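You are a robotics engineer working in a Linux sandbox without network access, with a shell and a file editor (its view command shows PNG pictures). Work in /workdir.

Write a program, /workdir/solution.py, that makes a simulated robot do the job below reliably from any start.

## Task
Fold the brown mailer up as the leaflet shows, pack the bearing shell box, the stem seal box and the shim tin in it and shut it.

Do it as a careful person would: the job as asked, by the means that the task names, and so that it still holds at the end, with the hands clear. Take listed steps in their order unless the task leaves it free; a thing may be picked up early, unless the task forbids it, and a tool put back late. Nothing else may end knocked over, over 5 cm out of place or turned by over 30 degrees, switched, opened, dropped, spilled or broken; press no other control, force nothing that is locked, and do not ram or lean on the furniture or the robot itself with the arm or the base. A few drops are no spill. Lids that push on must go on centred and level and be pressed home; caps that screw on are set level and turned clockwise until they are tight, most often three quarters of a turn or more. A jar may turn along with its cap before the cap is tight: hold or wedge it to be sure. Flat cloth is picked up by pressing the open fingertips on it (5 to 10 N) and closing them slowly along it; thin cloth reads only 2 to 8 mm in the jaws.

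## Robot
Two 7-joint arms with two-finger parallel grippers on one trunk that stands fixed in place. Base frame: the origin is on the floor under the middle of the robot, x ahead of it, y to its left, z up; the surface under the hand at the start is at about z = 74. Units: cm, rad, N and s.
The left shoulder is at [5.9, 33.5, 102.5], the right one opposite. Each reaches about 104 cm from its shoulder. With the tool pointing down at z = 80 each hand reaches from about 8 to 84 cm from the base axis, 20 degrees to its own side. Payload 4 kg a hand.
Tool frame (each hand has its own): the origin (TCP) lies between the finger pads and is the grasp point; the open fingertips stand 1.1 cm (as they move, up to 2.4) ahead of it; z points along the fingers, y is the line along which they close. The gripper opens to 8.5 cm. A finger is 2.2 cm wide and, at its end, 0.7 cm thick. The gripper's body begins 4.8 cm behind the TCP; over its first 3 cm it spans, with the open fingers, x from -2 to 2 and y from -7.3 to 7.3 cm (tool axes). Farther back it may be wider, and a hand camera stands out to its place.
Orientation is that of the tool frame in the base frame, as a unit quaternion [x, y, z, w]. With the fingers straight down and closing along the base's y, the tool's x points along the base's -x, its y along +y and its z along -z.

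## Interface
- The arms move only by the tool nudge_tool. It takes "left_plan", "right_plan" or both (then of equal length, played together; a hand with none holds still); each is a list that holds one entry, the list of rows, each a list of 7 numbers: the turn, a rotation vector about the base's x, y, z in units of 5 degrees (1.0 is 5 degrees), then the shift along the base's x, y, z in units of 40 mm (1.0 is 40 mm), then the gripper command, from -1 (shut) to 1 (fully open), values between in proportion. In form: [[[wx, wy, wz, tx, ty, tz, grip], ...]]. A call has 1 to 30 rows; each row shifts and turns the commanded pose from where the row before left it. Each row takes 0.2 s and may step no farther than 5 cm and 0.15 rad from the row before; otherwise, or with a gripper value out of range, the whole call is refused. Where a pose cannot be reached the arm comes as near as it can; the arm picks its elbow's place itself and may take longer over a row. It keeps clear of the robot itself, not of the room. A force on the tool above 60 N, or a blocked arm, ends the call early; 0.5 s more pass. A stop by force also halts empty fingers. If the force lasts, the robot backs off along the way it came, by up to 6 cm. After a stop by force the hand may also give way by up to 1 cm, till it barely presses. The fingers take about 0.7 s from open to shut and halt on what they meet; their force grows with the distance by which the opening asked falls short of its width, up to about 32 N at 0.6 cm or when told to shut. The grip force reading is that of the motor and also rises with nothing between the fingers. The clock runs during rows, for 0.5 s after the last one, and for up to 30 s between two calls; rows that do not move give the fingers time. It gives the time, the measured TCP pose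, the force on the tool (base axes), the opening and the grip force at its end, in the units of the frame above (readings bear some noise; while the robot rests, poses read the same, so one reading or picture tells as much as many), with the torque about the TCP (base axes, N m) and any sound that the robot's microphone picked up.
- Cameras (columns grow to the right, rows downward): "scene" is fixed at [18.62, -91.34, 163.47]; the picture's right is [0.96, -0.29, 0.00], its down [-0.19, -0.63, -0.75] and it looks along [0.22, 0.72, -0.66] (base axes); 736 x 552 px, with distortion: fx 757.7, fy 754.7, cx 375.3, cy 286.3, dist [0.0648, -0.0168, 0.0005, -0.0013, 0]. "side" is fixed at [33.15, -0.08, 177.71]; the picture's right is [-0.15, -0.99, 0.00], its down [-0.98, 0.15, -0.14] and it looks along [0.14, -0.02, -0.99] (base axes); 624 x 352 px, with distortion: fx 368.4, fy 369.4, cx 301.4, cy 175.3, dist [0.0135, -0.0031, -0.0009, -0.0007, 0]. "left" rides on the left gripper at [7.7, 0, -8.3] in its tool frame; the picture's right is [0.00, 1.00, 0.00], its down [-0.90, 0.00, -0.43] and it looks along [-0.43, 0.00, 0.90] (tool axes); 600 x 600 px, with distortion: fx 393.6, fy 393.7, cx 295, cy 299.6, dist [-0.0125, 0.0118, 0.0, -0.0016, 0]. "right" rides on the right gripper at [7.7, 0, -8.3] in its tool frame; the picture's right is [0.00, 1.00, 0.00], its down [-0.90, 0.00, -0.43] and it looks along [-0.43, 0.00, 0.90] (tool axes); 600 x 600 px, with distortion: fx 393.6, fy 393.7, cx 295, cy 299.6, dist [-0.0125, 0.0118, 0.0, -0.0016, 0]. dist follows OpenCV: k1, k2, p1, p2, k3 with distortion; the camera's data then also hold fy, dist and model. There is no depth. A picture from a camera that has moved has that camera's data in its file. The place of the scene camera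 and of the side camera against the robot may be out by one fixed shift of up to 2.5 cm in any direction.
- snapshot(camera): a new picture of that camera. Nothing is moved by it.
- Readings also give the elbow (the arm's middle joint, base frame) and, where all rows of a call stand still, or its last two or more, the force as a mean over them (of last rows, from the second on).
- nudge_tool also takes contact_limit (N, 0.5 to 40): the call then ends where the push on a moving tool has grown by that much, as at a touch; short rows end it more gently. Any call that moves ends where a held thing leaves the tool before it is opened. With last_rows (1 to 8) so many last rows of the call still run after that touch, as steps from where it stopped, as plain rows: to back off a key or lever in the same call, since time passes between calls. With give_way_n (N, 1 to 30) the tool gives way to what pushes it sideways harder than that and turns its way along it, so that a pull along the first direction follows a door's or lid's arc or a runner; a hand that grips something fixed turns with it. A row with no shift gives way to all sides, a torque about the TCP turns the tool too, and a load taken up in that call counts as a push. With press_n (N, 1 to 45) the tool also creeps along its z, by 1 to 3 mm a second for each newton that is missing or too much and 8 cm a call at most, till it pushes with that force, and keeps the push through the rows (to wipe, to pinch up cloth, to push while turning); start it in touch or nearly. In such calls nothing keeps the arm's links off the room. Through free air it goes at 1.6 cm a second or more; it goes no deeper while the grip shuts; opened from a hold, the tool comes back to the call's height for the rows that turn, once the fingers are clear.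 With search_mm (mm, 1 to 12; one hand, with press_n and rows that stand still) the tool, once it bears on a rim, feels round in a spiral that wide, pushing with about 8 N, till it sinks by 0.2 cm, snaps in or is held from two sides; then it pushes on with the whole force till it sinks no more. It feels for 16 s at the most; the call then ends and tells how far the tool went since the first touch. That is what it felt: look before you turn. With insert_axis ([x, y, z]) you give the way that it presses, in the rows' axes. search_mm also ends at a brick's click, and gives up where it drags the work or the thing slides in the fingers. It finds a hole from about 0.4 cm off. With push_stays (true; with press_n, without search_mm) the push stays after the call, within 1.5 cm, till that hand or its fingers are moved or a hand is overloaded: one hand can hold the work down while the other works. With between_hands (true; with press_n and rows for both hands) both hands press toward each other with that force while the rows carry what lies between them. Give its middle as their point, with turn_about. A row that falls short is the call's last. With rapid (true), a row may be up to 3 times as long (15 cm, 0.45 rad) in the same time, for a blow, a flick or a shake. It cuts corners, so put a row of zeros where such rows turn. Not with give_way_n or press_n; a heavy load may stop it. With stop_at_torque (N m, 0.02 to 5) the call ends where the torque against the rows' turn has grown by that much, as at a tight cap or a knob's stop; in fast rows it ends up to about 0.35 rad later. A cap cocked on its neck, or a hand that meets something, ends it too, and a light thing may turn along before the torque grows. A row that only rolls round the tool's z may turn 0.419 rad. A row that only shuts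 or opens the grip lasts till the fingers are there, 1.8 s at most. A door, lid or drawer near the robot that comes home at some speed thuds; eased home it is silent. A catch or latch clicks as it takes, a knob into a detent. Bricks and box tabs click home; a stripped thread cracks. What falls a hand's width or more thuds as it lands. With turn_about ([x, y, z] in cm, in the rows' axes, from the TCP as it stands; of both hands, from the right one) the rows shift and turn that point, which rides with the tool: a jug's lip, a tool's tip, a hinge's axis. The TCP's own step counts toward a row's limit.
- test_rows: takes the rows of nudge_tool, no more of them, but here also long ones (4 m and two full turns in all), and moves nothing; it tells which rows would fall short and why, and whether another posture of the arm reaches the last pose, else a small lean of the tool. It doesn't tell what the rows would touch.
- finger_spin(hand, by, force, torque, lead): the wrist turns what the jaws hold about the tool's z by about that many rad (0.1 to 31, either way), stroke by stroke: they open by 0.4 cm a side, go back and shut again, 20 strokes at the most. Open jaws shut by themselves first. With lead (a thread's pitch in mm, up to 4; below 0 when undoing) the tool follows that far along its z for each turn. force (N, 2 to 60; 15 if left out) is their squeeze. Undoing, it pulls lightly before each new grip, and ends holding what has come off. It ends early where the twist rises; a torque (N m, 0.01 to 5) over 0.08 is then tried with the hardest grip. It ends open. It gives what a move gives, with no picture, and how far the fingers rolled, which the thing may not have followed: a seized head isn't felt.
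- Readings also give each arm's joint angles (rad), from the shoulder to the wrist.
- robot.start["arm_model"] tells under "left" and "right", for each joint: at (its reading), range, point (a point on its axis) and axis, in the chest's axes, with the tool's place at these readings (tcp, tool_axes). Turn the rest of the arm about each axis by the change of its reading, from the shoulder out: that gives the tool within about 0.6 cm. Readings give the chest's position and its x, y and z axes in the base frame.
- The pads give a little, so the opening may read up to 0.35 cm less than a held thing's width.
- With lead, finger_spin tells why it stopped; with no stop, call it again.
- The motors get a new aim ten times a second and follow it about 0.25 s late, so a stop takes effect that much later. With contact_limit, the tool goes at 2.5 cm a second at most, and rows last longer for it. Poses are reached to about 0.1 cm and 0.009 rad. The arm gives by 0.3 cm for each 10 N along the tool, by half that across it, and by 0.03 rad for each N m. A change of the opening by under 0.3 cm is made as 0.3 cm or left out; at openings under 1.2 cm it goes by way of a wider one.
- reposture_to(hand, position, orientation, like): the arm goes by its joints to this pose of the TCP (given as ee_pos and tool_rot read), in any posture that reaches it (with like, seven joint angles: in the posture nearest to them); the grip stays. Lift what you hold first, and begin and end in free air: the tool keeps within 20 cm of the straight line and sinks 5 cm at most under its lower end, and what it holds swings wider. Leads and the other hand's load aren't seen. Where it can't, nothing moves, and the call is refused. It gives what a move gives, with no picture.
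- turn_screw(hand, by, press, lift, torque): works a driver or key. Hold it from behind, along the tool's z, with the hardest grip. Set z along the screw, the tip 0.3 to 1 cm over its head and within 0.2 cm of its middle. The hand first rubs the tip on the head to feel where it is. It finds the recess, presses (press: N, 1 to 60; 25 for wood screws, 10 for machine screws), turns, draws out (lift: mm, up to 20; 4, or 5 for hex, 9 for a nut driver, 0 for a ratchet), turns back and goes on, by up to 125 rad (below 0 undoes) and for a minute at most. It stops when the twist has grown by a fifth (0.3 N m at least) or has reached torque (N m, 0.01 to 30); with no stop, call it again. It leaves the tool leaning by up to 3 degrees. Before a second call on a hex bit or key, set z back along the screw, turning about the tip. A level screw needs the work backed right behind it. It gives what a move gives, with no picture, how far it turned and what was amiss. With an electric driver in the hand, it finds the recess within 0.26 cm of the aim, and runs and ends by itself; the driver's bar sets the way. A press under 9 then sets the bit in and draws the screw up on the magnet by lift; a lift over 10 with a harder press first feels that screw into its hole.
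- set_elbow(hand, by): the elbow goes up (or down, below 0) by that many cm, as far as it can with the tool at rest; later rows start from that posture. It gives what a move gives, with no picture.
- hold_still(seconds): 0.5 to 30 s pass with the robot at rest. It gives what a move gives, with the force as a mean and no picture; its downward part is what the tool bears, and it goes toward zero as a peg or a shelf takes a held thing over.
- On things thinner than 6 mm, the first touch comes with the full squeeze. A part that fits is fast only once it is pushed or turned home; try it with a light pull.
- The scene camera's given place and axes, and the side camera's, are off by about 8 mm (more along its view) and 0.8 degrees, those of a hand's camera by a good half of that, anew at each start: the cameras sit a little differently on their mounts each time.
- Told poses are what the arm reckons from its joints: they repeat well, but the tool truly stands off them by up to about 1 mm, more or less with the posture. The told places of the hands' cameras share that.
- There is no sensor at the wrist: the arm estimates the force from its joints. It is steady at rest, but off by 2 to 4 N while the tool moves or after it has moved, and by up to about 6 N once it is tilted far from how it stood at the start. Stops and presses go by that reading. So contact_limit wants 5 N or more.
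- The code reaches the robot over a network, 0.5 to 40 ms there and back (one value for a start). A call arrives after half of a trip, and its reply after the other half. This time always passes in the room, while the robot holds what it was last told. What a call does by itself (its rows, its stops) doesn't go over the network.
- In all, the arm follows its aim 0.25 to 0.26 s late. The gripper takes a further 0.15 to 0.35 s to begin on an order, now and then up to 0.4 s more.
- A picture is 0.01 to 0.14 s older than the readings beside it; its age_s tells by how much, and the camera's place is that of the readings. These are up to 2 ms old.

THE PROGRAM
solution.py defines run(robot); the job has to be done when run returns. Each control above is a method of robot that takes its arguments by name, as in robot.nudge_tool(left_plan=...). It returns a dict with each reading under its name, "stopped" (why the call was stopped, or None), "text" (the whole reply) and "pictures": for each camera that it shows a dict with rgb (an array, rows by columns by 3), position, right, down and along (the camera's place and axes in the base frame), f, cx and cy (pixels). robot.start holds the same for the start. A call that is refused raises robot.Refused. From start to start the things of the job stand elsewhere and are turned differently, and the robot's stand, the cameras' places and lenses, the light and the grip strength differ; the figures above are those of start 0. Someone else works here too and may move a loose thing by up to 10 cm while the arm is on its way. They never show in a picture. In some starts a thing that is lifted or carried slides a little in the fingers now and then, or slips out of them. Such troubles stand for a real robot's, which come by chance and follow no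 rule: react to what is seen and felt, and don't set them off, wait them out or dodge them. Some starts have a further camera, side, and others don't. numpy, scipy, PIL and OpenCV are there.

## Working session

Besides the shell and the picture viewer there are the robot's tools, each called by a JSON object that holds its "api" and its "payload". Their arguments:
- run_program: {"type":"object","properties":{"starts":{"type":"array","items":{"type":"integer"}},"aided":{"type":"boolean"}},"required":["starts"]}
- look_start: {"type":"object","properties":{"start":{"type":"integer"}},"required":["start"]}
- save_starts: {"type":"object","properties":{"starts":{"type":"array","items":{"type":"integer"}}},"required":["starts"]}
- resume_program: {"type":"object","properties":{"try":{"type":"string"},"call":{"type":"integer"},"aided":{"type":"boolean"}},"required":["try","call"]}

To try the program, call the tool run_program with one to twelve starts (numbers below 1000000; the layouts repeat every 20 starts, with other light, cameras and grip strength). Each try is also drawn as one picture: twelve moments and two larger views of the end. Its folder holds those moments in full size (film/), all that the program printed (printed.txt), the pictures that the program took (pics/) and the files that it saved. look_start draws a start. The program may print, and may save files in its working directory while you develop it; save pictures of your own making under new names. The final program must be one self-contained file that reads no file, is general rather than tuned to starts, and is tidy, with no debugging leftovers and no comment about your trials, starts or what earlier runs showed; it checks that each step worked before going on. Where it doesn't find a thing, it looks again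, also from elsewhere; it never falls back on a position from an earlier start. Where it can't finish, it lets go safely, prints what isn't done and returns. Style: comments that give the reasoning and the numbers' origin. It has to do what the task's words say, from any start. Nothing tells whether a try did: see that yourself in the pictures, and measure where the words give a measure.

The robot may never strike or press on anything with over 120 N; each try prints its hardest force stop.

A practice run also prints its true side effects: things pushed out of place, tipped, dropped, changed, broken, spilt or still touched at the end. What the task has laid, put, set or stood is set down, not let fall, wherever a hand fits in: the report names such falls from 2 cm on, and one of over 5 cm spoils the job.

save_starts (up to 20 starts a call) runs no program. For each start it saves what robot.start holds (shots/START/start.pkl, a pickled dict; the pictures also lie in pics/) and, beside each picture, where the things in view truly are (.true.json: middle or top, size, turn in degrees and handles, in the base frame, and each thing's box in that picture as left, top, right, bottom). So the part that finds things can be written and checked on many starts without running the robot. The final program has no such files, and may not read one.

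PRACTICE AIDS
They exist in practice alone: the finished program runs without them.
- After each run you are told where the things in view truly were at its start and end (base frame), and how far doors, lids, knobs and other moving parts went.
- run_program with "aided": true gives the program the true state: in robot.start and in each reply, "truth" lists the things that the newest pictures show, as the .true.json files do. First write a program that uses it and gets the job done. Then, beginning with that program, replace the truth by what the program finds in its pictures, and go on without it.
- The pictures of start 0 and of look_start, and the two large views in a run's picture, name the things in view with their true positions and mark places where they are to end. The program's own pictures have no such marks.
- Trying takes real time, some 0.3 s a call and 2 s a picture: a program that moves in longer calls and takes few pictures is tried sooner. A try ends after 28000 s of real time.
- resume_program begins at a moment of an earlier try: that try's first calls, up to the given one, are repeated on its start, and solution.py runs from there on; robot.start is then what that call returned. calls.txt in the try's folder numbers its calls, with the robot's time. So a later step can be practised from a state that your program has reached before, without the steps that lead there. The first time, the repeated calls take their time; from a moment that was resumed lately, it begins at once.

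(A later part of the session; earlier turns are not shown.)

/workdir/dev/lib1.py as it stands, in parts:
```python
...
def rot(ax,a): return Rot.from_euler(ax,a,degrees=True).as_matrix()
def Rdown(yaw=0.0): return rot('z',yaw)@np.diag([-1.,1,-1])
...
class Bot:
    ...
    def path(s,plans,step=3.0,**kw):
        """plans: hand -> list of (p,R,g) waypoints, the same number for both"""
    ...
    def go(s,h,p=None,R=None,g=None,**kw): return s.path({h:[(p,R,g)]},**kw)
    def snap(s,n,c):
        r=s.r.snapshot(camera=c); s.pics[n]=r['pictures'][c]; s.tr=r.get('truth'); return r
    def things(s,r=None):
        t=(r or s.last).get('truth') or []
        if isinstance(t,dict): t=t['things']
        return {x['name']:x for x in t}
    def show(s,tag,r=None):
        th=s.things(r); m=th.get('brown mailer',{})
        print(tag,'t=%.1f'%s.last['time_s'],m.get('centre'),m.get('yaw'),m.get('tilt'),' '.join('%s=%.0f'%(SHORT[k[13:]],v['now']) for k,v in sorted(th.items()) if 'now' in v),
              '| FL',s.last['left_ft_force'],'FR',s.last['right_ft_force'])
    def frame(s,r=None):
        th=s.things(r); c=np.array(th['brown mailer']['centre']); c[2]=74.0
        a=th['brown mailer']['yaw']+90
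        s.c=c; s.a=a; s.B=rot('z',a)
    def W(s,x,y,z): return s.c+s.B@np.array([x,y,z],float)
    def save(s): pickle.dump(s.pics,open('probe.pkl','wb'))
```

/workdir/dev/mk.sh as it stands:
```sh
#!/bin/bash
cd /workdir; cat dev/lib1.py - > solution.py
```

{"api": "run_program", "payload": {"starts": [8], "aided": true}}

```text
start 8: the program ran to its end; ended at 28 s after 19 calls; force stops 0; side effects: mailer is still touched; picture: runs/006_start8/film.png
truly, at the start (base frame, cm): brown mailer middle [49.3, 3.4, 74.1], turned -88.0 degrees; bearing shell box middle [43.7, -29.4, 74.8], turned -174.0 degrees; brown mailer inside top [49.7, 3.4, 74.3], turned -88.0 degrees; stem seal box middle [58.2, 35.8, 74.8], turned 175.0 degrees; shim tin middle [72.9, -16.8, 74.8], turned -79.0 degrees; brown mailer right inner wall middle [50.0, -17.9, 74.2], turned to 0.0 degrees (shut 90.0, open 0.0); brown mailer right wall top middle [49.8, -14.2, 74.2], turned to 0.0 degrees (shut 90.0, open 0.0); brown mailer right outer wall middle [49.7, -10.4, 74.1], turned to -0.0 degrees (shut 90.0, open 0.0); brown mailer right front ear middle [40.2, -9.7, 74.2], turned to -0.0 degrees (shut 90.0, open 0.0); brown mailer left inner wall middle [48.6, 24.7, 74.1], turned to 0.0 degrees (shut 90.0, open 0.0); brown mailer left wall top middle [48.7, 21.0, 74.1], turned to 0.0 degrees (shut 90.0, open 0.0); brown mailer left outer wall middle [48.8, 17.2, 74.1], turned to -0.0 degrees (shut 90.0, open 0.0); brown mailer right back ear middle [59.2, -9.1, 74.1], turned to 0.0 degrees (shut 90.0, open 0.0); brown mailer left back ear middle [58.3, 16.4, 74.1], turned to 0.0 degrees (shut 90.0, open 0.0); brown mailer left front ear middle [39.4, 15.8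, 74.1], turned to -0.0 degrees (shut 90.0, open 0.0); brown mailer left lid wing middle [68.0, 15.8, 74.1], turned to 0.0 degrees (shut 90.0, open 0.0)
truly, at the end (base frame, cm): brown mailer middle [49.4, 3.4, 74.1], turned -88.0 degrees; bearing shell box middle [43.7, -29.4, 74.8], turned -174.0 degrees; brown mailer inside top [49.8, 3.4, 74.3], turned -88.0 degrees; stem seal box middle [58.2, 35.8, 74.8], turned 175.0 degrees; shim tin middle [72.9, -16.8, 74.8], turned -79.0 degrees; brown mailer right outer wall middle [49.8, -10.4, 74.1], turned to 0.0 degrees (shut 90.0, open 0.0); brown mailer right back ear middle [59.2, -9.0, 74.2], turned to 0.0 degrees (shut 90.0, open 0.0); brown mailer front wall middle [39.8, 3.2, 74.2], turned to 1.1 degrees (shut 90.0, open 0.0); brown mailer left front ear middle [39.5, 15.9, 74.2], turned to 0.0 degrees (shut 90.0, open 0.0); brown mailer right wall top middle [49.9, -14.1, 74.2], turned to -0.0 degrees (shut 90.0, open 0.0); brown mailer back wall middle [59.0, 3.7, 74.1], turned to 0.0 degrees (shut 90.0, open 0.0); brown mailer right front ear middle [40.3, -9.6, 74.2], turned to 0.0 degrees (shut 90.0, open 0.0); brown mailer right inner wall middle [50.0, -17.9, 74.2], turned to -0.0 degrees (shut 90.0, open 0.0); brown mailer right lid wing middle [68.8, -7.8, 74.2], turned to 0.0 degrees (shut 90.0, open 0.0); brown mailer left outer wall middle [49.0, 17.2, 74.2], turned to 0.0 degrees (shut 90.0, open 0.0); brown mailer lid middle [68.4, 4.0, 74.2], turned to -0.0 degrees (shut 90.0, open 0.0)
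truly, parts that move: brown mailer right inner wall turns from 90 (shut) to 0 (open) degrees: 0 at the start, 0 to 0 on the way, -0 at the end; brown mailer right wall top turns from 90 (shut) to 0 (open) degrees: 0 at the start, 0 to 0 on the way, -0 at the end; brown mailer right outer wall turns from 90 (shut) to 0 (open) degrees: -0 at the start, -0 to -0 on the way, 0 at the end; brown mailer right front ear turns from 90 (shut) to 0 (open) degrees: -0 at the start, -0 to -0 on the way, 0 at the end; brown mailer left inner wall turns from 90 (shut) to 0 (open) degrees: 0 at the start, 0 to 0 on the way, 0 at the end; brown mailer left wall top turns from 90 (shut) to 0 (open) degrees: 0 at the start, 0 to 0 on the way, 0 at the end; brown mailer left outer wall turns from 90 (shut) to 0 (open) degrees: -0 at the start, -0 to -0 on the way, 0 at the end; brown mailer right back ear turns from 90 (shut) to 0 (open) degrees: 0 at the start, 0 to 0 on the way, 0 at the end
press [52.55, -4.48, 76.65] [-3.4, -4.0, 14.8]
[34.25, 8.89, 76.47]
low t=8.3 [49.3, 3.4, 74.1] -88.0 0 B=0 F=0 lfe=0 lo=-0 Lid=-0 rbe=0 rfe=0 ri=-0 rw=0 ro=0 rt=-0 | FL [-1.8, 1.2, -3.0] FR [-3.3, -3.9, 14.8]
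[34.99, 9.05, 76.43]
push t=9.4 [49.3, 3.4, 74.1] -88.0 0 B=0 F=-0 lfe=0 lo=0 Lid=0 rbe=0 rfe=0 ri=-0 rw=0 ro=0 rt=-0 | FL [-4.8, 1.0, -0.6] FR [-2.6, -3.4, 14.3]
lift 5 t=11.3 [49.4, 3.4, 74.1] -88.0 0 B=0 F=1 lfe=0 lo=0 Lid=-0 rbe=0 rfe=0 ri=-0 rw=0 ro=0 rt=-0 | FL [-1.5, -0.3, -0.1] FR [-2.6, -3.5, 14.7]
lift 10 t=12.4 [49.4, 3.4, 74.1] -88.0 0 B=0 F=1 lfe=0 lo=0 Lid=-0 rbe=0 rfe=0 ri=-0 rw=0 ro=0 rt=-0 | FL [-1.1, -1.3, -0.7] FR [-2.6, -3.4, 14.6]
lift 15 t=13.6 [49.4, 3.4, 74.1] -88.0 0 B=0 F=1 lfe=0 lo=0 Lid=-0 rbe=0 rfe=0 ri=-0 rw=0 ro=0 rt=-0 | FL [0.1, -1.7, -1.5] FR [-2.5, -3.5, 14.6]
lift 20 t=14.7 [49.4, 3.4, 74.1] -88.0 0 B=0 F=1 lfe=0 lo=0 Lid=-0 rbe=0 rfe=0 ri=-0 rw=0 ro=0 rt=-0 | FL [-0.7, -1.7, -0.5] FR [-2.5, -3.4, 14.6]
lift 25 t=15.8 [49.4, 3.4, 74.1] -88.0 0 B=0 F=1 lfe=0 lo=0 Lid=-0 rbe=0 rfe=0 ri=-0 rw=0 ro=0 rt=-0 | FL [-1.5, -0.2, -0.7] FR [-2.6, -3.4, 14.6]
lift 30 t=16.9 [49.4, 3.4, 74.1] -88.0 0 B=0 F=1 lfe=0 lo=0 Lid=-0 rbe=0 rfe=0 ri=-0 rw=0 ro=0 rt=-0 | FL [-2.9, -0.9, -0.9] FR [-2.5, -3.3, 14.5]
released t=17.7 [49.4, 3.4, 74.1] -88.0 0 B=0 F=1 lfe=0 lo=0 Lid=-0 rbe=0 rfe=0 ri=-0 rw=0 ro=0 rt=-0 | FL [-2.5, 0.0, 0.7] FR [-2.5, -3.4, 14.4]
wait t=21.2 [49.4, 3.4, 74.1] -88.0 0 B=0 F=1 lfe=0 lo=0 Lid=-0 rbe=0 rfe=0 ri=-0 rw=0 ro=0 rt=-0 | FL [-2.2, 0.2, 0.5] FR [-2.5, -3.3, 14.6]
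wait t=24.7 [49.4, 3.4, 74.1] -88.0 0 B=0 F=1 lfe=0 lo=0 Lid=-0 rbe=0 rfe=0 ri=-0 rw=0 ro=0 rt=-0 | FL [-2.2, 0.2, 0.5] FR [-2.3, -3.2, 14.4]
wait t=28.2 [49.4, 3.4, 74.1] -88.0 0 B=0 F=1 lfe=0 lo=0 Lid=-0 rbe=0 rfe=0 ri=-0 rw=0 ro=0 rt=-0 | FL [-2.1, 0.1, 0.5] FR [-2.3, -3.2, 14.5]
```

```bash
cd /workdir; dev/mk.sh <<'E'
def run(robot):
    b=Bot(robot); b.frame()
    b.c=np.array([49.3,3.4,74.0]); b.a=1.9; b.B=rot('z',b.a)
    R0=Rdown(b.a)
    b.path({'right':[(b.W(4,-12,25),Rdown(-180),1)],'left':[(b.W(-10,8,25),R0,-1)]})
    b.snap('s0','left')
    b.go('right',b.W(4,0,2.0))
    b.path({'right':[(None,None,1)]*4},press_n=20,push_stays=True); print('press',b.last['right_ee_pos'],b.last['right_ft_force'])
    T=2.41
    L=6.92
    def tip(th,push,under):
        t=np.radians(th)
        return b.W(-6.15-L*np.cos(t)-0.15*np.sin(t)-1.1+push,3,0.15+L*np.sin(t)-0.15*np.cos(t)-under+T)
    for push in (0.3,0.5):
        b.go('left',b.W(-14.8,3,3.5))
        b.go('left',b.W(-14.8,3,T),step=0.5); print(b.last['left_ee_pos']); b.show('low')
        b.go('left',tip(0,push,0),step=0.3); print(b.last['left_ee_pos']);b.show('push')
        for a in (2,5,10,20,30):
            b.go('left',tip(a,push+a*.003,0),step=0.3); b.show('lift %d'%a)
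        b.snap('s1','left')
        b.go('left',b.W(-15,3,T+3)); b.show('released')
        b.last=b.r.hold_still(seconds=3); b.show('wait')
        if b.things()['brown mailer front wall']['now']>5: break
    b.save()
E
```

```text
(no output)
```

{"api": "run_program", "payload": {"starts": [8], "aided": true}}

```text
start 8: the program ran to its end; ended at 34 s after 26 calls; force stops 0; side effects: mailer is still touched; mailer right side is still touched; picture: runs/007_start8/film.png
truly, at the start (base frame, cm): brown mailer middle [49.3, 3.4, 74.1], turned -88.0 degrees; bearing shell box middle [43.7, -29.4, 74.8], turned -174.0 degrees; brown mailer inside top [49.7, 3.4, 74.3], turned -88.0 degrees; stem seal box middle [58.2, 35.8, 74.8], turned 175.0 degrees; shim tin middle [72.9, -16.8, 74.8], turned -79.0 degrees; brown mailer right inner wall middle [50.0, -17.9, 74.2], turned to 0.0 degrees (shut 90.0, open 0.0); brown mailer right wall top middle [49.8, -14.2, 74.2], turned to 0.0 degrees (shut 90.0, open 0.0); brown mailer right outer wall middle [49.7, -10.4, 74.1], turned to -0.0 degrees (shut 90.0, open 0.0); brown mailer right front ear middle [40.2, -9.7, 74.2], turned to -0.0 degrees (shut 90.0, open 0.0); brown mailer left inner wall middle [48.6, 24.7, 74.1], turned to 0.0 degrees (shut 90.0, open 0.0); brown mailer left wall top middle [48.7, 21.0, 74.1], turned to 0.0 degrees (shut 90.0, open 0.0); brown mailer left outer wall middle [48.8, 17.2, 74.1], turned to -0.0 degrees (shut 90.0, open 0.0); brown mailer right back ear middle [59.2, -9.1, 74.1], turned to 0.0 degrees (shut 90.0, open 0.0); brown mailer left back ear middle [58.3, 16.4, 74.1], turned to 0.0 degrees (shut 90.0, open 0.0); brown mailer left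 front ear middle [39.4, 15.8, 74.1], turned to -0.0 degrees (shut 90.0, open 0.0); brown mailer left lid wing middle [68.0, 15.8, 74.1], turned to 0.0 degrees (shut 90.0, open 0.0)
truly, at the end (base frame, cm): brown mailer middle [49.3, 3.4, 74.1], turned -88.0 degrees; bearing shell box middle [43.7, -29.4, 74.8], turned -174.0 degrees; brown mailer inside top [49.7, 3.4, 74.3], turned -88.0 degrees; stem seal box middle [58.2, 35.8, 74.8], turned 175.0 degrees; shim tin middle [72.9, -16.8, 74.8], turned -79.0 degrees; brown mailer right outer wall middle [49.8, -10.4, 74.1], turned to 0.0 degrees (shut 90.0, open 0.0); brown mailer right wall top middle [49.9, -14.2, 74.1], turned to 0.0 degrees (shut 90.0, open 0.0); brown mailer left front ear middle [39.4, 15.9, 74.2], turned to 0.0 degrees (shut 90.0, open 0.0); brown mailer right back ear middle [59.2, -9.0, 74.2], turned to 0.0 degrees (shut 90.0, open 0.0); brown mailer right front ear middle [40.3, -9.6, 74.2], turned to 0.0 degrees (shut 90.0, open 0.0); brown mailer right inner wall middle [50.0, -17.9, 74.2], turned to -0.0 degrees (shut 90.0, open 0.0); brown mailer front wall middle [39.7, 3.1, 74.2], turned to 0.0 degrees (shut 90.0, open 0.0); brown mailer back wall middle [58.9, 3.7, 74.1], turned to 0.0 degrees (shut 90.0, open 0.0); brown mailer left outer wall middle [48.9, 17.2, 74.1], turned to -0.0 degrees (shut 90.0, open 0.0); brown mailer left wall top middle [48.7, 21.0, 74.2], turned to -0.0 degrees (shut 90.0, open 0.0); brown mailer left inner wall middle [48.6, 24.7, 74.2], turned to -0.0 degrees (shut 90.0, open 0.0)
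truly, parts that move: brown mailer right inner wall turns from 90 (shut) to 0 (open) degrees: 0 at the start, 0 to 0 on the way, -0 at the end; brown mailer right wall top turns from 90 (shut) to 0 (open) degrees: 0 at the start, 0 to 0 on the way, 0 at the end; brown mailer right outer wall turns from 90 (shut) to 0 (open) degrees: -0 at the start, -0 to -0 on the way, 0 at the end; brown mailer right front ear turns from 90 (shut) to 0 (open) degrees: -0 at the start, -0 to -0 on the way, 0 at the end; brown mailer left inner wall turns from 90 (shut) to 0 (open) degrees: 0 at the start, 0 to 0 on the way, -0 at the end; brown mailer left wall top turns from 90 (shut) to 0 (open) degrees: 0 at the start, 0 to 0 on the way, -0 at the end; brown mailer left outer wall turns from 90 (shut) to 0 (open) degrees: -0 at the start, -0 to -0 on the way, -0 at the end; brown mailer right back ear turns from 90 (shut) to 0 (open) degrees: 0 at the start, 0 to 0 on the way, 0 at the end
.8 [49.3, 3.4, 74.1] -88.0 0 B=0 F=0 lfe=0 li=-0 lo=-0 lt=-0 rbe=0 rfe=0 ri=-0 ro=0 rt=0 | FL [-2.0, -0.5, -0.1] FR [-4.3, -3.1, 19.5]
lift 2 t=11.5 [49.3, 3.4, 74.1] -88.0 0 B=0 F=0 lfe=0 li=-0 lo=-0 lt=-0 rbe=0 rfe=0 ri=-0 ro=0 rt=0 | FL [-3.1, -0.8, 0.2] FR [-4.2, -3.2, 19.6]
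lift 5 t=12.4 [49.3, 3.4, 74.1] -88.0 0 B=0 F=0 lfe=0 li=-0 lo=-0 lt=-0 rbe=0 rfe=0 ri=-0 ro=0 rt=0 | FL [-2.7, -0.7, 0.3] FR [-4.2, -3.1, 19.5]
lift 10 t=13.5 [49.3, 3.4, 74.1] -88.0 0 B=0 F=0 lfe=0 li=-0 lo=-0 lt=-0 rbe=0 rfe=0 ri=-0 ro=0 rt=0 | FL [-1.1, -1.5, -1.5] FR [-4.2, -3.1, 19.6]
lift 20 t=15.0 [49.3, 3.4, 74.1] -88.0 0 B=0 F=0 lfe=0 li=-0 lo=-0 lt=-0 rbe=0 rfe=0 ri=-0 ro=0 rt=0 | FL [0.2, -0.9, -0.6] FR [-4.1, -3.0, 19.5]
lift 30 t=16.5 [49.3, 3.4, 74.1] -88.0 0 B=0 F=0 lfe=0 li=-0 lo=-0 lt=-0 rbe=0 rfe=0 ri=-0 ro=0 rt=0 | FL [-1.2, -0.9, -1.3] FR [-4.1, -3.0, 19.5]
released t=17.2 [49.3, 3.4, 74.1] -88.0 0 B=0 F=0 lfe=0 li=-0 lo=-0 lt=-0 rbe=0 rfe=0 ri=-0 ro=0 rt=0 | FL [0.2, -0.7, -1.2] FR [-4.1, -2.9, 19.4]
wait t=20.7 [49.3, 3.4, 74.1] -88.0 0 B=0 F=0 lfe=0 li=-0 lo=-0 lt=-0 rbe=0 rfe=0 ri=-0 ro=0 rt=0 | FL [0.1, -0.6, -1.2] FR [-4.0, -2.8, 19.4]
[39.97, 12.71, 80.19]
low t=22.5 [49.3, 3.4, 74.1] -88.0 0 B=0 F=0 lfe=0 li=-0 lo=-0 lt=-0 rbe=0 rfe=0 ri=-0 ro=0 rt=0 | FL [-0.8, 1.9, -1.4] FR [-3.9, -2.7, 19.4]
[41.16, 12.72, 80.21]
push t=23.8 [49.3, 3.4, 74.1] -88.0 0 B=0 F=0 lfe=0 li=-0 lo=-0 lt=-0 rbe=0 rfe=0 ri=-0 ro=0 rt=0 | FL [0.2, 2.3, -1.2] FR [-3.9, -2.7, 19.4]
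lift 2 t=24.5 [49.3, 3.4, 74.1] -88.0 0 B=0 F=0 lfe=0 li=-0 lo=-0 lt=-0 rbe=0 rfe=0 ri=-0 ro=0 rt=0 | FL [-0.8, 1.8, -1.9] FR [-3.8, -2.7, 19.3]
lift 5 t=25.4 [49.3, 3.4, 74.1] -88.0 0 B=0 F=0 lfe=0 li=-0 lo=-0 lt=-0 rbe=0 rfe=0 ri=-0 ro=0 rt=0 | FL [-1.0, 1.3, -0.4] FR [-3.8, -2.8, 19.3]
lift 10 t=26.5 [49.3, 3.4, 74.1] -88.0 0 B=0 F=0 lfe=0 li=-0 lo=-0 lt=-0 rbe=0 rfe=0 ri=-0 ro=0 rt=0 | FL [-0.2, 1.8, -0.5] FR [-3.7, -2.6, 19.3]
lift 20 t=28.0 [49.3, 3.4, 74.1] -88.0 0 B=0 F=0 lfe=0 li=-0 lo=-0 lt=-0 rbe=0 rfe=0 ri=-0 ro=0 rt=0 | FL [-0.3, 2.3, -1.2] FR [-3.6, -2.7, 19.2]
lift 30 t=29.5 [49.3, 3.4, 74.1] -88.0 0 B=0 F=0 lfe=0 li=-0 lo=-0 lt=-0 rbe=0 rfe=0 ri=-0 ro=0 rt=0 | FL [-0.8, 1.1, -1.3] FR [-3.6, -2.6, 19.3]
released t=30.3 [49.3, 3.4, 74.1] -88.0 0 B=0 F=0 lfe=0 li=-0 lo=-0 lt=-0 rbe=0 rfe=0 ri=-0 ro=0 rt=0 | FL [0.0, -0.5, 0.2] FR [-3.4, -2.5, 19.2]
wait t=33.8 [49.3, 3.4, 74.1] -88.0 0 B=0 F=0 lfe=0 li=-0 lo=-0 lt=-0 rbe=0 rfe=0 ri=-0 ro=0 rt=0 | FL [-0.4, -0.6, 0.1] FR [-3.3, -2.6, 19.3]
```

```bash
cd /workdir; head -14 runs/007_start8/printed.txt | cut -c1-330
```

```text
  note: right hand out of reach, approached as far as the arm can: row 10 (row 10: joint 6, 7 at its end (1 is at the shoulder); short by 0.6 cm and 0.122 rad)
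press [49.97, -6.24, 75.36] [-3.8, -3.0, 17.5]
[40.0, 12.72, 80.16]
low t=9.5 [49.3, 3.4, 74.1] -88.0 0 B=0 F=0 lfe=0 li=-0 lo=-0 lt=-0 rbe=0 rfe=0 ri=-0 ro=0 rt=0 | FL [-1.8, -0.2, 0.3] FR [-4.4, -3.3, 19.5]
[40.95, 12.76, 80.2]
push t=10.8 [49.3, 3.4, 74.1] -88.0 0 B=0 F=0 lfe=0 li=-0 lo=-0 lt=-0 rbe=0 rfe=0 ri=-0 ro=0 rt=0 | FL [-2.0, -0.5, -0.1] FR [-4.3, -3.1, 19.5]
lift 2 t=11.5 [49.3, 3.4, 74.1] -88.0 0 B=0 F=0 lfe=0 li=-0 lo=-0 lt=-0 rbe=0 rfe=0 ri=-0 ro=0 rt=0 | FL [-3.1, -0.8, 0.2] FR [-4.2, -3.2, 19.6]
lift 5 t=12.4 [49.3, 3.4, 74.1] -88.0 0 B=0 F=0 lfe=0 li=-0 lo=-0 lt=-0 rbe=0 rfe=0 ri=-0 ro=0 rt=0 | FL [-2.7, -0.7, 0.3] FR [-4.2, -3.1, 19.5]
lift 10 t=13.5 [49.3, 3.4, 74.1] -88.0 0 B=0 F=0 lfe=0 li=-0 lo=-0 lt=-0 rbe=0 rfe=0 ri=-0 ro=0 rt=0 | FL [-1.1, -1.5, -1.5] FR [-4.2, -3.1, 19.6]
lift 20 t=15.0 [49.3, 3.4, 74.1] -88.0 0 B=0 F=0 lfe=0 li=-0 lo=-0 lt=-0 rbe=0 rfe=0 ri=-0 ro=0 rt=0 | FL [0.2, -0.9, -0.6] FR [-4.1, -3.0, 19.5]
lift 30 t=16.5 [49.3, 3.4, 74.1] -88.0 0 B=0 F=0 lfe=0 li=-0 lo=-0 lt=-0 rbe=0 rfe=0 ri=-0 ro=0 rt=0 | FL [-1.2, -0.9, -1.3] FR [-4.1, -3.0, 19.5]
released t=17.2 [49.3, 3.4, 74.1] -88.0 0 B=0 F=0 lfe=0 li=-0 lo=-0 lt=-0 rbe=0 rfe=0 ri=-0 ro=0 rt=0 | FL [0.2, -0.7, -1.2] FR [-4.1, -2.9, 19.4]
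wait t=20.7 [49.3, 3.4, 74.1] -88.0 0 B=0 F=0 lfe=0 li=-0 lo=-0 lt=-0 rbe=0 rfe=0 ri=-0 ro=0 rt=0 | FL [0.1, -0.6, -1.2] FR [-4.0, -2.8, 19.4]
[39.97, 12.71, 80.19]
```

View /workdir/runs/007_start8/film.png

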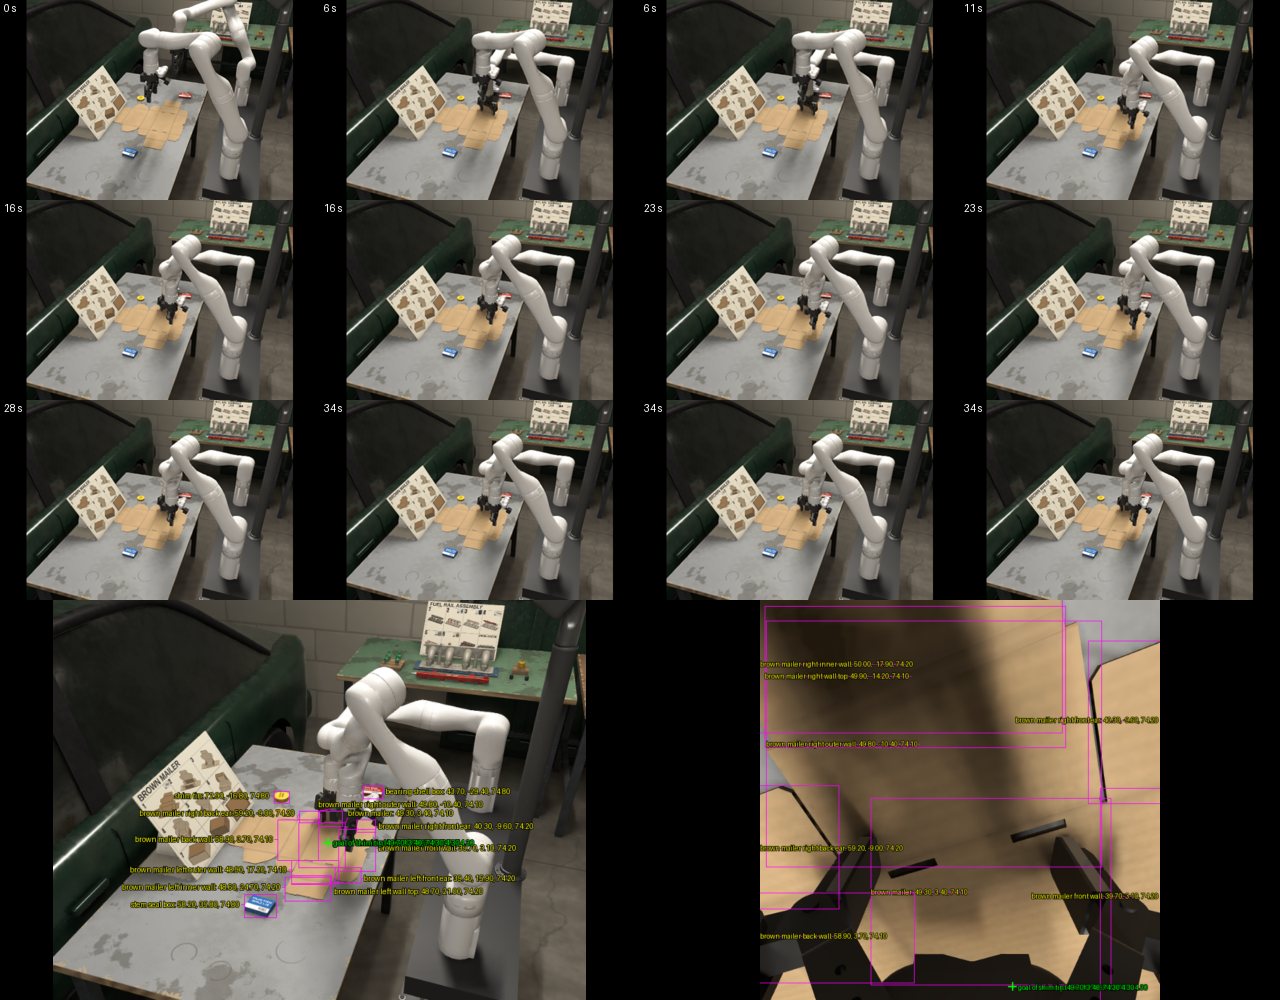

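```bash
cd /workdir; cat > dev/lib1.py <<'E'
import numpy as np, json, pickle, time
from scipy.spatial.transform import Rotation as Rot
np.set_printoptions(precision=2,suppress=True,linewidth=200)
H=('left','right')
T=2.41
def rot(ax,a): return Rot.from_euler(ax,a,degrees=True).as_matrix()
def Rdown(yaw=0.0): return rot('z',yaw)@np.diag([-1.,1,-1])
def orient(yaw,lx,ly): return Rot.from_rotvec(np.radians([-ly,lx,0])).as_matrix()@Rdown(yaw)
SHORT={'front wall':'F','back wall':'B','lid':'Lid','tuck flap':'T','left front ear':'lfe','right front ear':'rfe','left back ear':'lbe','right back ear':'rbe',
 'left outer wall':'lo','right outer wall':'ro','left wall top':'lt','right wall top':'rt','left inner wall':'li','right inner wall':'ri','left lid wing':'lw','right lid wing':'rw'}
class Bot:
    """poses: [x,y,z of the shut fingertip, yaw, lean x, lean y, grip] in the box frame"""
    def __init__(s,robot):
        s.r=robot; s.last=robot.start; s.sync(); s.pics={}
        s.g={h:(1.0 if s.last[h+'_finger_gap']>8.3 else -1.0 if s.last[h+'_finger_gap']<.6 else s.last[h+'_finger_gap']/4.25-1) for h in H}
        s.c=np.array([0,0,74.]);s.a=0;s.B=np.eye(3)
    def sync(s,hs=H):
        if not hasattr(s,'p'): s.p={};s.R={}
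        for h in hs:
            s.p[h]=np.array(s.last[h+'_ee_pos'],float); s.R[h]=Rot.from_quat(s.last[h+'_tool_rot']).as_matrix()
    def pose(s,h,meas=False):
        p,R=(np.array(s.last[h+'_ee_pos']),Rot.from_quat(s.last[h+'_tool_rot']).as_matrix()) if meas else (s.p[h],s.R[h])
        tip=s.B.T@(p+T*R[:,2]-s.c); R=s.B.T@R
        u=-R[:,2]; n=np.hypot(u[0],u[1]); l=np.degrees(np.arctan2(n,u[2]))*u[:2]/max(n,1e-9)
        Q=Rot.from_rotvec(np.radians([-l[1],l[0],0])).as_matrix().T@R
        yaw=np.degrees(np.arctan2(-Q[1,0],-Q[0,0])); mid=(130 if h=='left' else -130)-s.a
        yaw=(yaw-mid+180)%360-180+mid
        return np.r_[tip,yaw,l,s.g[h]]
    def tcp(s,q):
        R=s.B@orient(*q[3:6]); return s.c+s.B@q[:3]-T*R[:,2],R
    def path(s,plans,step=3.0,turn=7.5,**kw):
        rows={h:[] for h in plans}; cur={h:s.pose(h) for h in plans}
        for i in range(max(len(v) for v in plans.values())):
            n=1;to={}
            for h in plans:
                q=plans[h][i] if i<len(plans[h]) else []
                q=list(q)+[None]*(7-len(q))
                to[h]=np.array([c if v is None else v for v,c in zip(q,cur[h])],float)
                d=to[h]-cur[h]
                n=max(n,int(np.ceil(max(np.linalg.norm(d[:3])/step,np.linalg.norm(d[3:6])/turn)-1e-6)))
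            for h in plans:
                for k in range(1,n+1):
                    p,R=s.tcp(cur[h]+(to[h]-cur[h])*k/n)
                    w=Rot.from_matrix(R@s.R[h].T).as_rotvec()
                    rows[h].append([*map(float,np.degrees(w)/5),*map(float,(p-s.p[h])/4),float(to[h][6])])
                    s.p[h]=p;s.R[h]=R
                cur[h]=to[h];s.g[h]=to[h][6]
        N=len(next(iter(rows.values())))
        for i in range(0,N,30):
            s.last=s.r.nudge_tool(**{h+'_plan':[rows[h][i:i+30]] for h in rows},**kw)
            bad=s.notes()
            if s.last['stopped'] or bad: s.sync(list(plans)); break
        if 'press_n' in kw: s.sync(list(plans))
        return s.last
    def notes(s):
        bad=False
        for l in s.last['text'].split('\n'):
            if not l.startswith(('time_s','left_','right_','chest','truth','left joints allow','right joints allow')):
                print('  note:',l[:200]); bad|='out of reach' in l
        return bad
    def go(s,h,*qs,**kw): return s.path({h:list(qs)},**kw)
    def L(s,*qs,**kw): return s.go('left',*qs,**kw)
    def Rr(s,*qs,**kw): return s.go('right',*qs,**kw)
    def hold(s,h,n=15): s.go(h,[],[],[],[],press_n=n,push_stays=True); print('hold',s.pose(h),s.last[h+'_ft_force'])
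    def wait(s,t): s.last=s.r.hold_still(seconds=t)
    def snap(s,n,c):
        r=s.r.snapshot(camera=c); s.pics[n]=r['pictures'][c]; s.last={**s.last,**r}; return r
    def things(s,r=None):
        t=(r or s.last).get('truth') or []
        if isinstance(t,dict): t=t['things']
        return {x['name']:x for x in t}
    def ang(s): return {SHORT[k[13:]]:v['now'] for k,v in s.things().items() if 'now' in v}
    def show(s,tag,only=None):
        th=s.things(); m=th.get('brown mailer')
        w='' if not m else '%s %.0f t%s'%(s.B.T@(np.array(m['centre'])-s.c),m['yaw']+90-s.a,m['tilt'])
        print(tag,'t=%.1f'%s.last['time_s'],w,' '.join('%s=%.0f'%(k,v) for k,v in sorted(s.ang().items()) if abs(v)>=.5),
              '| L',s.B.T@s.last['left_ft_force'],'R',s.B.T@s.last['right_ft_force'])
    def frame(s,x=None,y=None,a=None):
        if x is None:
            th=s.things(); x,y,_=th['brown mailer']['centre']; a=th['brown mailer']['yaw']+90
        s.c=np.array([x,y,74.]); s.a=a; s.B=rot('z',a)
    def save(s): pickle.dump(s.pics,open('probe.pkl','wb'))
E
dev/mk.sh <<'E'
def run(robot):
    b=Bot(robot); b.frame(49.3,3.4,1.9)
    b.path({'right':[[4,-14,22,-180,0,0,1]],'left':[[-10,8,22,0,0,0,-1]]})
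    b.snap('s0','left')
    b.L([-16,5,8])
    b.Rr([4,-2,-.5]); b.hold('right',20)
    L=6.92
    def tip(th,push,under):
        t=np.radians(th)
        return [-6.15-L*np.cos(t)-0.15*np.sin(t)-1.1+push,2,0.15+L*np.sin(t)-0.15*np.cos(t)-under]
    for push in (0.3,0.5):
        b.L([-14.8,2,1])
        b.L([-14.8,2,0],step=0.5); print(b.pose('left',1)); b.show('low')
        b.L(tip(0,push,0),step=0.3); print(b.pose('left',1));b.show('push')
        for a in (2,5,10,20,30):
            b.L(tip(a,push+a*.003,0),step=0.3); b.show('lift %d'%a)
        b.snap('s1','left')
        b.L([-15,2,3]); b.show('released')
        b.wait(3); b.show('wait')
        if b.ang()['F']>5: break
    b.save()
E
```

```text
(no output)
```

{"api": "run_program", "payload": {"starts": [8], "aided": true}}

```text
start 8: the program ran to its end; ended at 39 s after 27 calls; force stops 0; side effects: mailer is still touched; picture: runs/008_start8/film.png
truly, at the start (base frame, cm): brown mailer middle [49.3, 3.4, 74.1], turned -88.0 degrees; bearing shell box middle [43.7, -29.4, 74.8], turned -174.0 degrees; brown mailer inside top [49.7, 3.4, 74.3], turned -88.0 degrees; stem seal box middle [58.2, 35.8, 74.8], turned 175.0 degrees; shim tin middle [72.9, -16.8, 74.8], turned -79.0 degrees; brown mailer right inner wall middle [50.0, -17.9, 74.2], turned to 0.0 degrees (shut 90.0, open 0.0); brown mailer right wall top middle [49.8, -14.2, 74.2], turned to 0.0 degrees (shut 90.0, open 0.0); brown mailer right outer wall middle [49.7, -10.4, 74.1], turned to -0.0 degrees (shut 90.0, open 0.0); brown mailer right front ear middle [40.2, -9.7, 74.2], turned to -0.0 degrees (shut 90.0, open 0.0); brown mailer left inner wall middle [48.6, 24.7, 74.1], turned to 0.0 degrees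 (shut 90.0, open 0.0); brown mailer left wall top middle [48.7, 21.0, 74.1], turned to 0.0 degrees (shut 90.0, open 0.0); brown mailer left outer wall middle [48.8, 17.2, 74.1], turned to -0.0 degrees (shut 90.0, open 0.0); brown mailer right back ear middle [59.2, -9.1, 74.1], turned to 0.0 degrees (shut 90.0, open 0.0); brown mailer left back ear middle [58.3, 16.4, 74.1], turned to 0.0 degrees (shut 90.0, open 0.0); brown mailer left front ear middle [39.4, 15.8, 74.1], turned to -0.0 degrees (shut 90.0, open 0.0); brown mailer left lid wing middle [68.0, 15.8, 74.1], turned to 0.0 degrees (shut 90.0, open 0.0)
truly, at the end (base frame, cm): brown mailer middle [49.5, 3.5, 74.1], turned -89.0 degrees; bearing shell box middle [43.7, -29.4, 74.8], turned -174.0 degrees; brown mailer inside top [49.9, 3.5, 74.3], turned -89.0 degrees; stem seal box middle [58.2, 35.8, 74.8], turned 175.0 degrees; shim tin middle [72.9, -16.8, 74.8], turned -79.0 degrees; brown mailer back wall middle [59.2, 3.7, 74.2], turned to 0.0 degrees (shut 90.0, open 0.0); brown mailer front wall middle [40.0, 3.3, 74.2], turned to -0.0 degrees (shut 90.0, open 0.0); brown mailer right back ear middle [59.3, -9.0, 74.2], turned to 0.0 degrees (shut 90.0, open 0.0); brown mailer right outer wall middle [49.9, -10.3, 74.2], turned to 0.1 degrees (shut 90.0, open 0.0); brown mailer left front ear middle [39.7, 16.0, 74.2], turned to -0.0 degrees (shut 90.0, open 0.0); brown mailer lid middle [68.6, 4.0, 74.2], turned to -0.0 degrees (shut 90.0, open 0.0); brown mailer left back ear middle [58.7, 16.5, 74.2], turned to 0.0 degrees (shut 90.0, open 0.0); brown mailer right wall top middle [50.0, -14.1, 74.2], turned to -0.0 degrees (shut 90.0, open 0.0); brown mailer left outer wall middle [49.2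, 17.3, 74.2], turned to 0.1 degrees (shut 90.0, open 0.0); brown mailer right front ear middle [40.4, -9.5, 74.2], turned to 0.0 degrees (shut 90.0, open 0.0); brown mailer right lid wing middle [68.9, -7.8, 74.2], turned to -0.0 degrees (shut 90.0, open 0.0)
truly, parts that move: brown mailer right inner wall turns from 90 (shut) to 0 (open) degrees: 0 at the start, 0 to 0 on the way, 0 at the end; brown mailer right wall top turns from 90 (shut) to 0 (open) degrees: 0 at the start, 0 to 0 on the way, -0 at the end; brown mailer right outer wall turns from 90 (shut) to 0 (open) degrees: -0 at the start, -0 to 0.1 on the way, 0.1 at the end; brown mailer right front ear turns from 90 (shut) to 0 (open) degrees: -0 at the start, -0 to -0 on the way, 0 at the end; brown mailer left inner wall turns from 90 (shut) to 0 (open) degrees: 0 at the start, 0 to 0 on the way, 0 at the end; brown mailer left wall top turns from 90 (shut) to 0 (open) degrees: 0 at the start, 0 to 0 on the way, 0 at the end; brown mailer left outer wall turns from 90 (shut) to 0 (open) degrees: -0 at the start, -0 to 0.1 on the way, 0.1 at the end; brown mailer right back ear turns from 90 (shut) to 0 (open) degrees: 0 at the start, 0 to 0 on the way, 0 at the end
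hold [   4.14   -1.91   -1.11 -179.95   -0.     -0.      1.  ] [-5.2, -2.3, 19.0]
[-14.83   2.     0.05  -0.41   0.11  -0.23  -1.  ]
low t=14.2 [0.  0.  0.1] 0 t0  | L [-0.81 -0.17 -1.6 ] R [-5.68 -2.31 20.8 ]
[-14.09   2.08   0.02  -0.41   0.34  -0.35  -1.  ]
push t=15.5 [ 0.1 -0.   0.1] 0 t0  | L [-3.97  0.93 -0.6 ] R [-3.82 -0.47 19.2 ]
lift 2 t=16.2 [ 0.1 -0.   0.1] 0 t0 F=1 | L [-2.89  0.4  -2.9 ] R [-3.71 -0.38 19.3 ]
lift 5 t=17.2 [ 0.1 -0.   0.1] 0 t0 F=4 | L [-3.3   0.01 -3.3 ] R [-3.41 -0.19 19.2 ]
lift 10 t=18.3 [ 0.1 -0.   0.1] 0 t0 F=0 | L [-0.6  -0.08 -2.3 ] R [-3.4  -0.09 19.3 ]
lift 20 t=19.8 [0.1 0.1 0.1] 0 t0 F=0 | L [-2.06  1.37 -2.2 ] R [-3.3  -0.09 19.2 ]
lift 30 t=21.3 [0.1 0.1 0.1] 0 t0 F=0 | L [-1.08  0.54 -2.3 ] R [-3.2  -0.09 19.2 ]
released t=22.1 [0.1 0.1 0.1] 0 t0 F=0 | L [-1.35  1.65 -0.8 ] R [-3.1 -0.1 19.3]
wait t=25.6 [0.1 0.1 0.1] 0 t0 F=0 | L [-1.54  1.85 -1.2 ] R [-3.1  0.  19.2]
[-14.87   2.02  -0.01  -0.41   0.22  -0.35  -1.  ]
low t=27.3 [0.1 0.1 0.1] 0 t0 F=0 | L [0.16 1.7  0.2 ] R [-2.8   0.09 19.  ]
[-14.05   2.01  -0.03  -0.07   0.11  -0.    -1.  ]
push t=28.8 [0.1 0.1 0.1] 0 t0  | L [-6.04  2.    3.6 ] R [-2.49  0.28 18.8 ]
lift 2 t=29.5 [0.2  0.09 0.1 ] 0 t0 F=1 | L [-4.26  1.34 -1.8 ] R [-2.19  0.37 18.7 ]
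lift 5 t=30.4 [0.2  0.09 0.1 ] -1 t0 F=4 | L [-4.1   0.04 -2.  ] R [-1.88  0.56 18.6 ]
lift 10 t=31.5 [0.2  0.09 0.2 ] -1 t0 F=8 | L [-5.66  1.29 -3.4 ] R [-1.78  0.56 18.7 ]
lift 20 t=33.0 [0.2  0.09 0.1 ] -1 t0  | L [ 0.52  0.58 -1.3 ] R [-1.3   0.14 19.2 ]
lift 30 t=34.5 [0.2  0.09 0.1 ] -1 t0  | L [-0.3  -0.09 -1.9 ] R [-1.3   0.14 19.2 ]
released t=35.2 [0.2  0.09 0.1 ] -1 t0  | L [ 0.74 -1.73 -2.9 ] R [-1.3   0.14 19.  ]
wait t=38.7 [0.2  0.09 0.1 ] -1 t0  | L [ 0.84 -1.83 -3.  ] R [-1.2   0.14 19.2 ]
```

```bash
cd /workdir; dev/mk.sh <<'E'
def run(robot):
    b=Bot(robot); b.frame(40.8,1.9,-14.6)
    b.path({'left':[[3,14,22,90,0,0,-1],[3,14,22,180,0,0,-1]],'right':[[-10,-12,22,0,0,0,-1]]})
    b.snap('s0','side')
    b.L([3,7,.6,180,10,15]); b.hold('left',15)
    L=6.92
    # right finger leans 45 deg to the front; its upper face carries the wall
    b.Rr([-17,-7,6,0,-45,0],[-15,-7,-2.5],[-12.8,-7,-2.5])
    def tip(th,r=5.3):
        t=np.radians(th)
        # upper leading corner of the finger touches the outer face at radius r
        px,pz=-6.15-r*np.cos(t)-.15*np.sin(t),.15+r*np.sin(t)-.15*np.cos(t)
        return [px-0.78,-7,pz-0.78]
    b.Rr(tip(-15)); b.snap('s1','side')
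    cur=-15
    for top in (15,30,60,90,110,130):
        b.Rr(*[tip(a) for a in np.arange(cur+7.5,top+1,7.5)],tip(top),step=1); b.show('at %d'%top)
        b.wait(1); b.show('   ')
        lo=max(top-60,-15)
        b.Rr(*[tip(a) for a in np.arange(top-7.5,lo-1,-7.5)],step=1); b.show('   off'); cur=lo
        b.wait(4); b.show('   ')
    b.wait(20); b.show('   ')
    b.snap('s2','side');b.snap('s3','scene')
    b.save()
E
```

```text
(no output)
```

{"api": "run_program", "payload": {"starts": [0], "aided": true}}

```text
start 0: the program ran to its end; ended at 92 s after 34 calls; force stops 0; side effects: mailer is still touched; picture: runs/009_start0/film.png
truly, at the start (base frame, cm): brown mailer middle [40.8, 1.9, 74.1], turned -105.0 degrees; bearing shell box middle [54.2, -35.5, 74.8], turned 176.0 degrees; brown mailer inside top [41.2, 1.8, 74.3], turned -105.0 degrees; stem seal box middle [51.6, 41.5, 74.8], turned 164.0 degrees; shim tin middle [65.1, -21.5, 74.8], turned -136.0 degrees; brown mailer left wall top middle [45.2, 18.9, 74.1], turned to 0.0 degrees (shut 90.0, open 0.0); brown mailer left back ear middle [53.2, 11.9, 74.1], turned to 0.0 degrees (shut 90.0, open 0.0); brown mailer left inner wall middle [46.1, 22.5, 74.1], turned to 0.0 degrees (shut 90.0, open 0.0); brown mailer left outer wall middle [44.3, 15.3, 74.1], turned to 0.0 degrees (shut 90.0, open 0.0); brown mailer right back ear middle [46.7, -12.8, 74.1], turned to 0.0 degrees (shut 90.0, open 0.0); brown mailer right lid wing middle [56.3, -14.3, 74.1], turned to 0.0 degrees (shut 90.0, open 0.0); brown mailer left lid wing middle [62.2, 8.5, 74.1], turned to 0.0 degrees (shut 90.0, open 0.0); brown mailer right inner wall middle [35.4, -18.7, 74.1],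 turned to 0.0 degrees (shut 90.0, open 0.0); brown mailer right wall top middle [36.4, -15.1, 74.1], turned to 0.0 degrees (shut 90.0, open 0.0); brown mailer left front ear middle [34.8, 16.6, 74.1], turned to -0.0 degrees (shut 90.0, open 0.0); brown mailer right outer wall middle [37.3, -11.4, 74.1], turned to 0.0 degrees (shut 90.0, open 0.0)
truly, at the end (base frame, cm): brown mailer middle [42.9, 3.2, 74.1], turned -96.0 degrees; bearing shell box middle [54.2, -35.5, 74.8], turned 176.0 degrees; brown mailer inside top [43.3, 3.1, 74.3], turned -96.0 degrees; stem seal box middle [51.6, 41.5, 74.8], turned 164.0 degrees; shim tin middle [65.1, -21.5, 74.8], turned -136.0 degrees; brown mailer left outer wall middle [44.3, 16.9, 74.2], turned to 0.0 degrees (shut 90.0, open 0.0); brown mailer back wall middle [52.4, 2.2, 74.1], turned to 0.0 degrees (shut 90.0, open 0.0); brown mailer right front ear middle [32.1, -8.5, 74.2], turned to 0.8 degrees (shut 90.0, open 0.0); brown mailer front wall middle [33.3, 4.2, 74.2], turned to -0.0 degrees (shut 90.0, open 0.0); brown mailer left back ear middle [53.6, 14.9, 74.2], turned to 0.0 degrees (shut 90.0, open 0.0); brown mailer left wall top middle [44.6, 20.7, 74.2], turned to -0.0 degrees (shut 90.0, open 0.0); brown mailer left front ear middle [34.7, 16.8, 74.2], turned to 0.0 degrees (shut 90.0, open 0.0); brown mailer right outer wall middle [41.5, -10.5, 74.2], turned to 0.1 degrees (shut 90.0, open 0.0); brown mailer left inner wall middle [45.0, 24.4, 74.2], turned to -0.0 degrees (shut 90.0, open 0.0); brown mailer lid middle [61.8, 1.2, 74.2], turned to -0.0 degrees (shut 90.0, open 0.0); brown mailer left lid wing middle [63.0, 13.0, 74.2], turned to 0.0 degrees (shut 90.0, open 0.0)
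truly, parts that move: brown mailer left wall top turns from 90 (shut) to 0 (open) degrees: 0 at the start, 0 to 0 on the way, -0 at the end; brown mailer left back ear turns from 90 (shut) to 0 (open) degrees: 0 at the start, 0 to 0 on the way, 0 at the end; brown mailer left inner wall turns from 90 (shut) to 0 (open) degrees: 0 at the start, 0 to 0 on the way, -0 at the end; brown mailer left outer wall turns from 90 (shut) to 0 (open) degrees: 0 at the start, -0.3 to 0 on the way, 0 at the end; brown mailer right back ear turns from 90 (shut) to 0 (open) degrees: 0 at the start, 0 to 0 on the way, 0 at the end; brown mailer right lid wing turns from 90 (shut) to 0 (open) degrees: 0 at the start, 0 to 0 on the way, 0 at the end; brown mailer left lid wing turns from 90 (shut) to 0 (open) degrees: 0 at the start, 0 to 0 on the way, 0 at the end; brown mailer right inner wall turns from 90 (shut) to 0 (open) degrees: 0 at the start, 0 to 0 on the way, -0 at the end
 R [-28.76  -8.21  33.7 ]
  note: right hand out of reach, approached as far as the arm can: row 1 (row 1: the arm would meet the robot's body; short by 0.5 cm and 0.0 rad)
at 30 t=20.8 [-0.12  0.07  1.  ] 1 t4 B=2 F=-15 rfe=1 ro=3 | L [-3.9   4.67 16.4 ] R [-29.77  -8.69  35.  ]
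    t=22.3 [-0.12  0.07  1.  ] 1 t4 B=2 F=-16 rfe=1 ro=3 | L [-3.88  4.57 16.7 ] R [-29.41  -8.49  34.6 ]
  note: right hand out of reach, approached as far as the arm can: row 7 (row 7: the arm would meet the robot's body; short by 0.7 cm and 0.0 rad)
   off t=24.3 [1.49 1.83 0.2 ] 9 t1 B=1 F=-2 rfe=1 | L [-0.42  5.57 13.  ] R [-11.69  -4.7   37.1 ]
    t=28.8 [1.49 1.83 0.2 ] 9 t1 B=1 F=-2 rfe=1 | L [-0.39  5.48 13.1 ] R [-11.79  -4.31  37.1 ]
  note: right hand out of reach, approached as far as the arm can: row 1 (row 1: the arm would meet the robot's body; short by 0.9 cm and 0.0 rad)
at 60 t=29.6 [1.49 1.83 0.2 ] 9 t1 B=1 F=-2 rfe=1 | L [-0.34  5.28 13.1 ] R [-11.67  -4.38  37.1 ]
    t=31.1 [1.49 1.83 0.2 ] 9 t1 B=1 F=-2 rfe=1 | L [-0.32  5.19 12.9 ] R [-11.67  -4.38  37.1 ]
  note: right hand out of reach, approached as far as the arm can: row 11 (row 11: the arm would meet the robot's body; short by 0.5 cm and 0.0 rad)
   off t=33.8 [1.7  1.79 0.1 ] 9 t0 rfe=1 | L [ 0.88  4.16 14.8 ] R [1.13 0.81 0.3 ]
    t=38.4 [1.7  1.79 0.1 ] 9 t0 rfe=1 | L [ 0.83  4.35 15.  ] R [1.16 0.71 0.4 ]
at 90 t=41.7 [1.7  1.79 0.1 ] 9 t0 rfe=1 | L [ 0.81  4.45 15.  ] R [ 1.28 -2.15  0.5 ]
    t=43.3 [1.7  1.79 0.1 ] 9 t0 rfe=1 | L [ 0.88  4.16 14.7 ] R [ 1.26 -2.05  0.5 ]
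   off t=45.4 [1.7  1.79 0.1 ] 9 t0 rfe=1 | L [ 0.86  3.84 14.9 ] R [-0.36 -0.61  0.6 ]
    t=49.9 [1.7  1.79 0.1 ] 9 t0 rfe=1 | L [ 0.98  4.18 14.9 ] R [-0.31 -0.8   0.4 ]
at 110 t=52.7 [1.7  1.79 0.1 ] 9 t0 rfe=1 | L [ 0.69  4.11 15.1 ] R [-0.13  0.48  0.4 ]
    t=54.2 [1.7  1.79 0.1 ] 9 t0 rfe=1 | L [ 0.81  4.03 14.5 ] R [0.04 0.63 0.5 ]
   off t=56.4 [1.7  1.79 0.1 ] 9 t0 rfe=1 | L [ 1.05  3.89 14.8 ] R [-1.56  1.25 -0.5 ]
    t=60.9 [1.7  1.79 0.1 ] 9 t0 rfe=1 | L [ 0.98  3.77 14.8 ] R [-1.42  1.08 -0.7 ]
at 130 t=63.6 [1.7  1.79 0.1 ] 9 t0 rfe=1 | L [ 1.01  3.67 14.8 ] R [ 2.12 -1.    1.4 ]
    t=65.2 [1.7  1.79 0.1 ] 9 t0 rfe=1 | L [ 0.98  3.77 14.6 ] R [ 2.23 -0.24  1.  ]
   off t=67.3 [1.7  1.79 0.1 ] 9 t0 rfe=1 | L [ 1.03  3.99 15.1 ] R [0.48 0.54 0.8 ]
    t=71.9 [1.7  1.79 0.1 ] 9 t0 rfe=1 | L [ 0.84  3.53 14.7 ] R [0.51 0.44 0.9 ]
    t=92.4 [1.7  1.79 0.1 ] 9 t0 rfe=1 | L [ 0.89  3.33 14.7 ] R [0.53 0.34 0.9 ]
```

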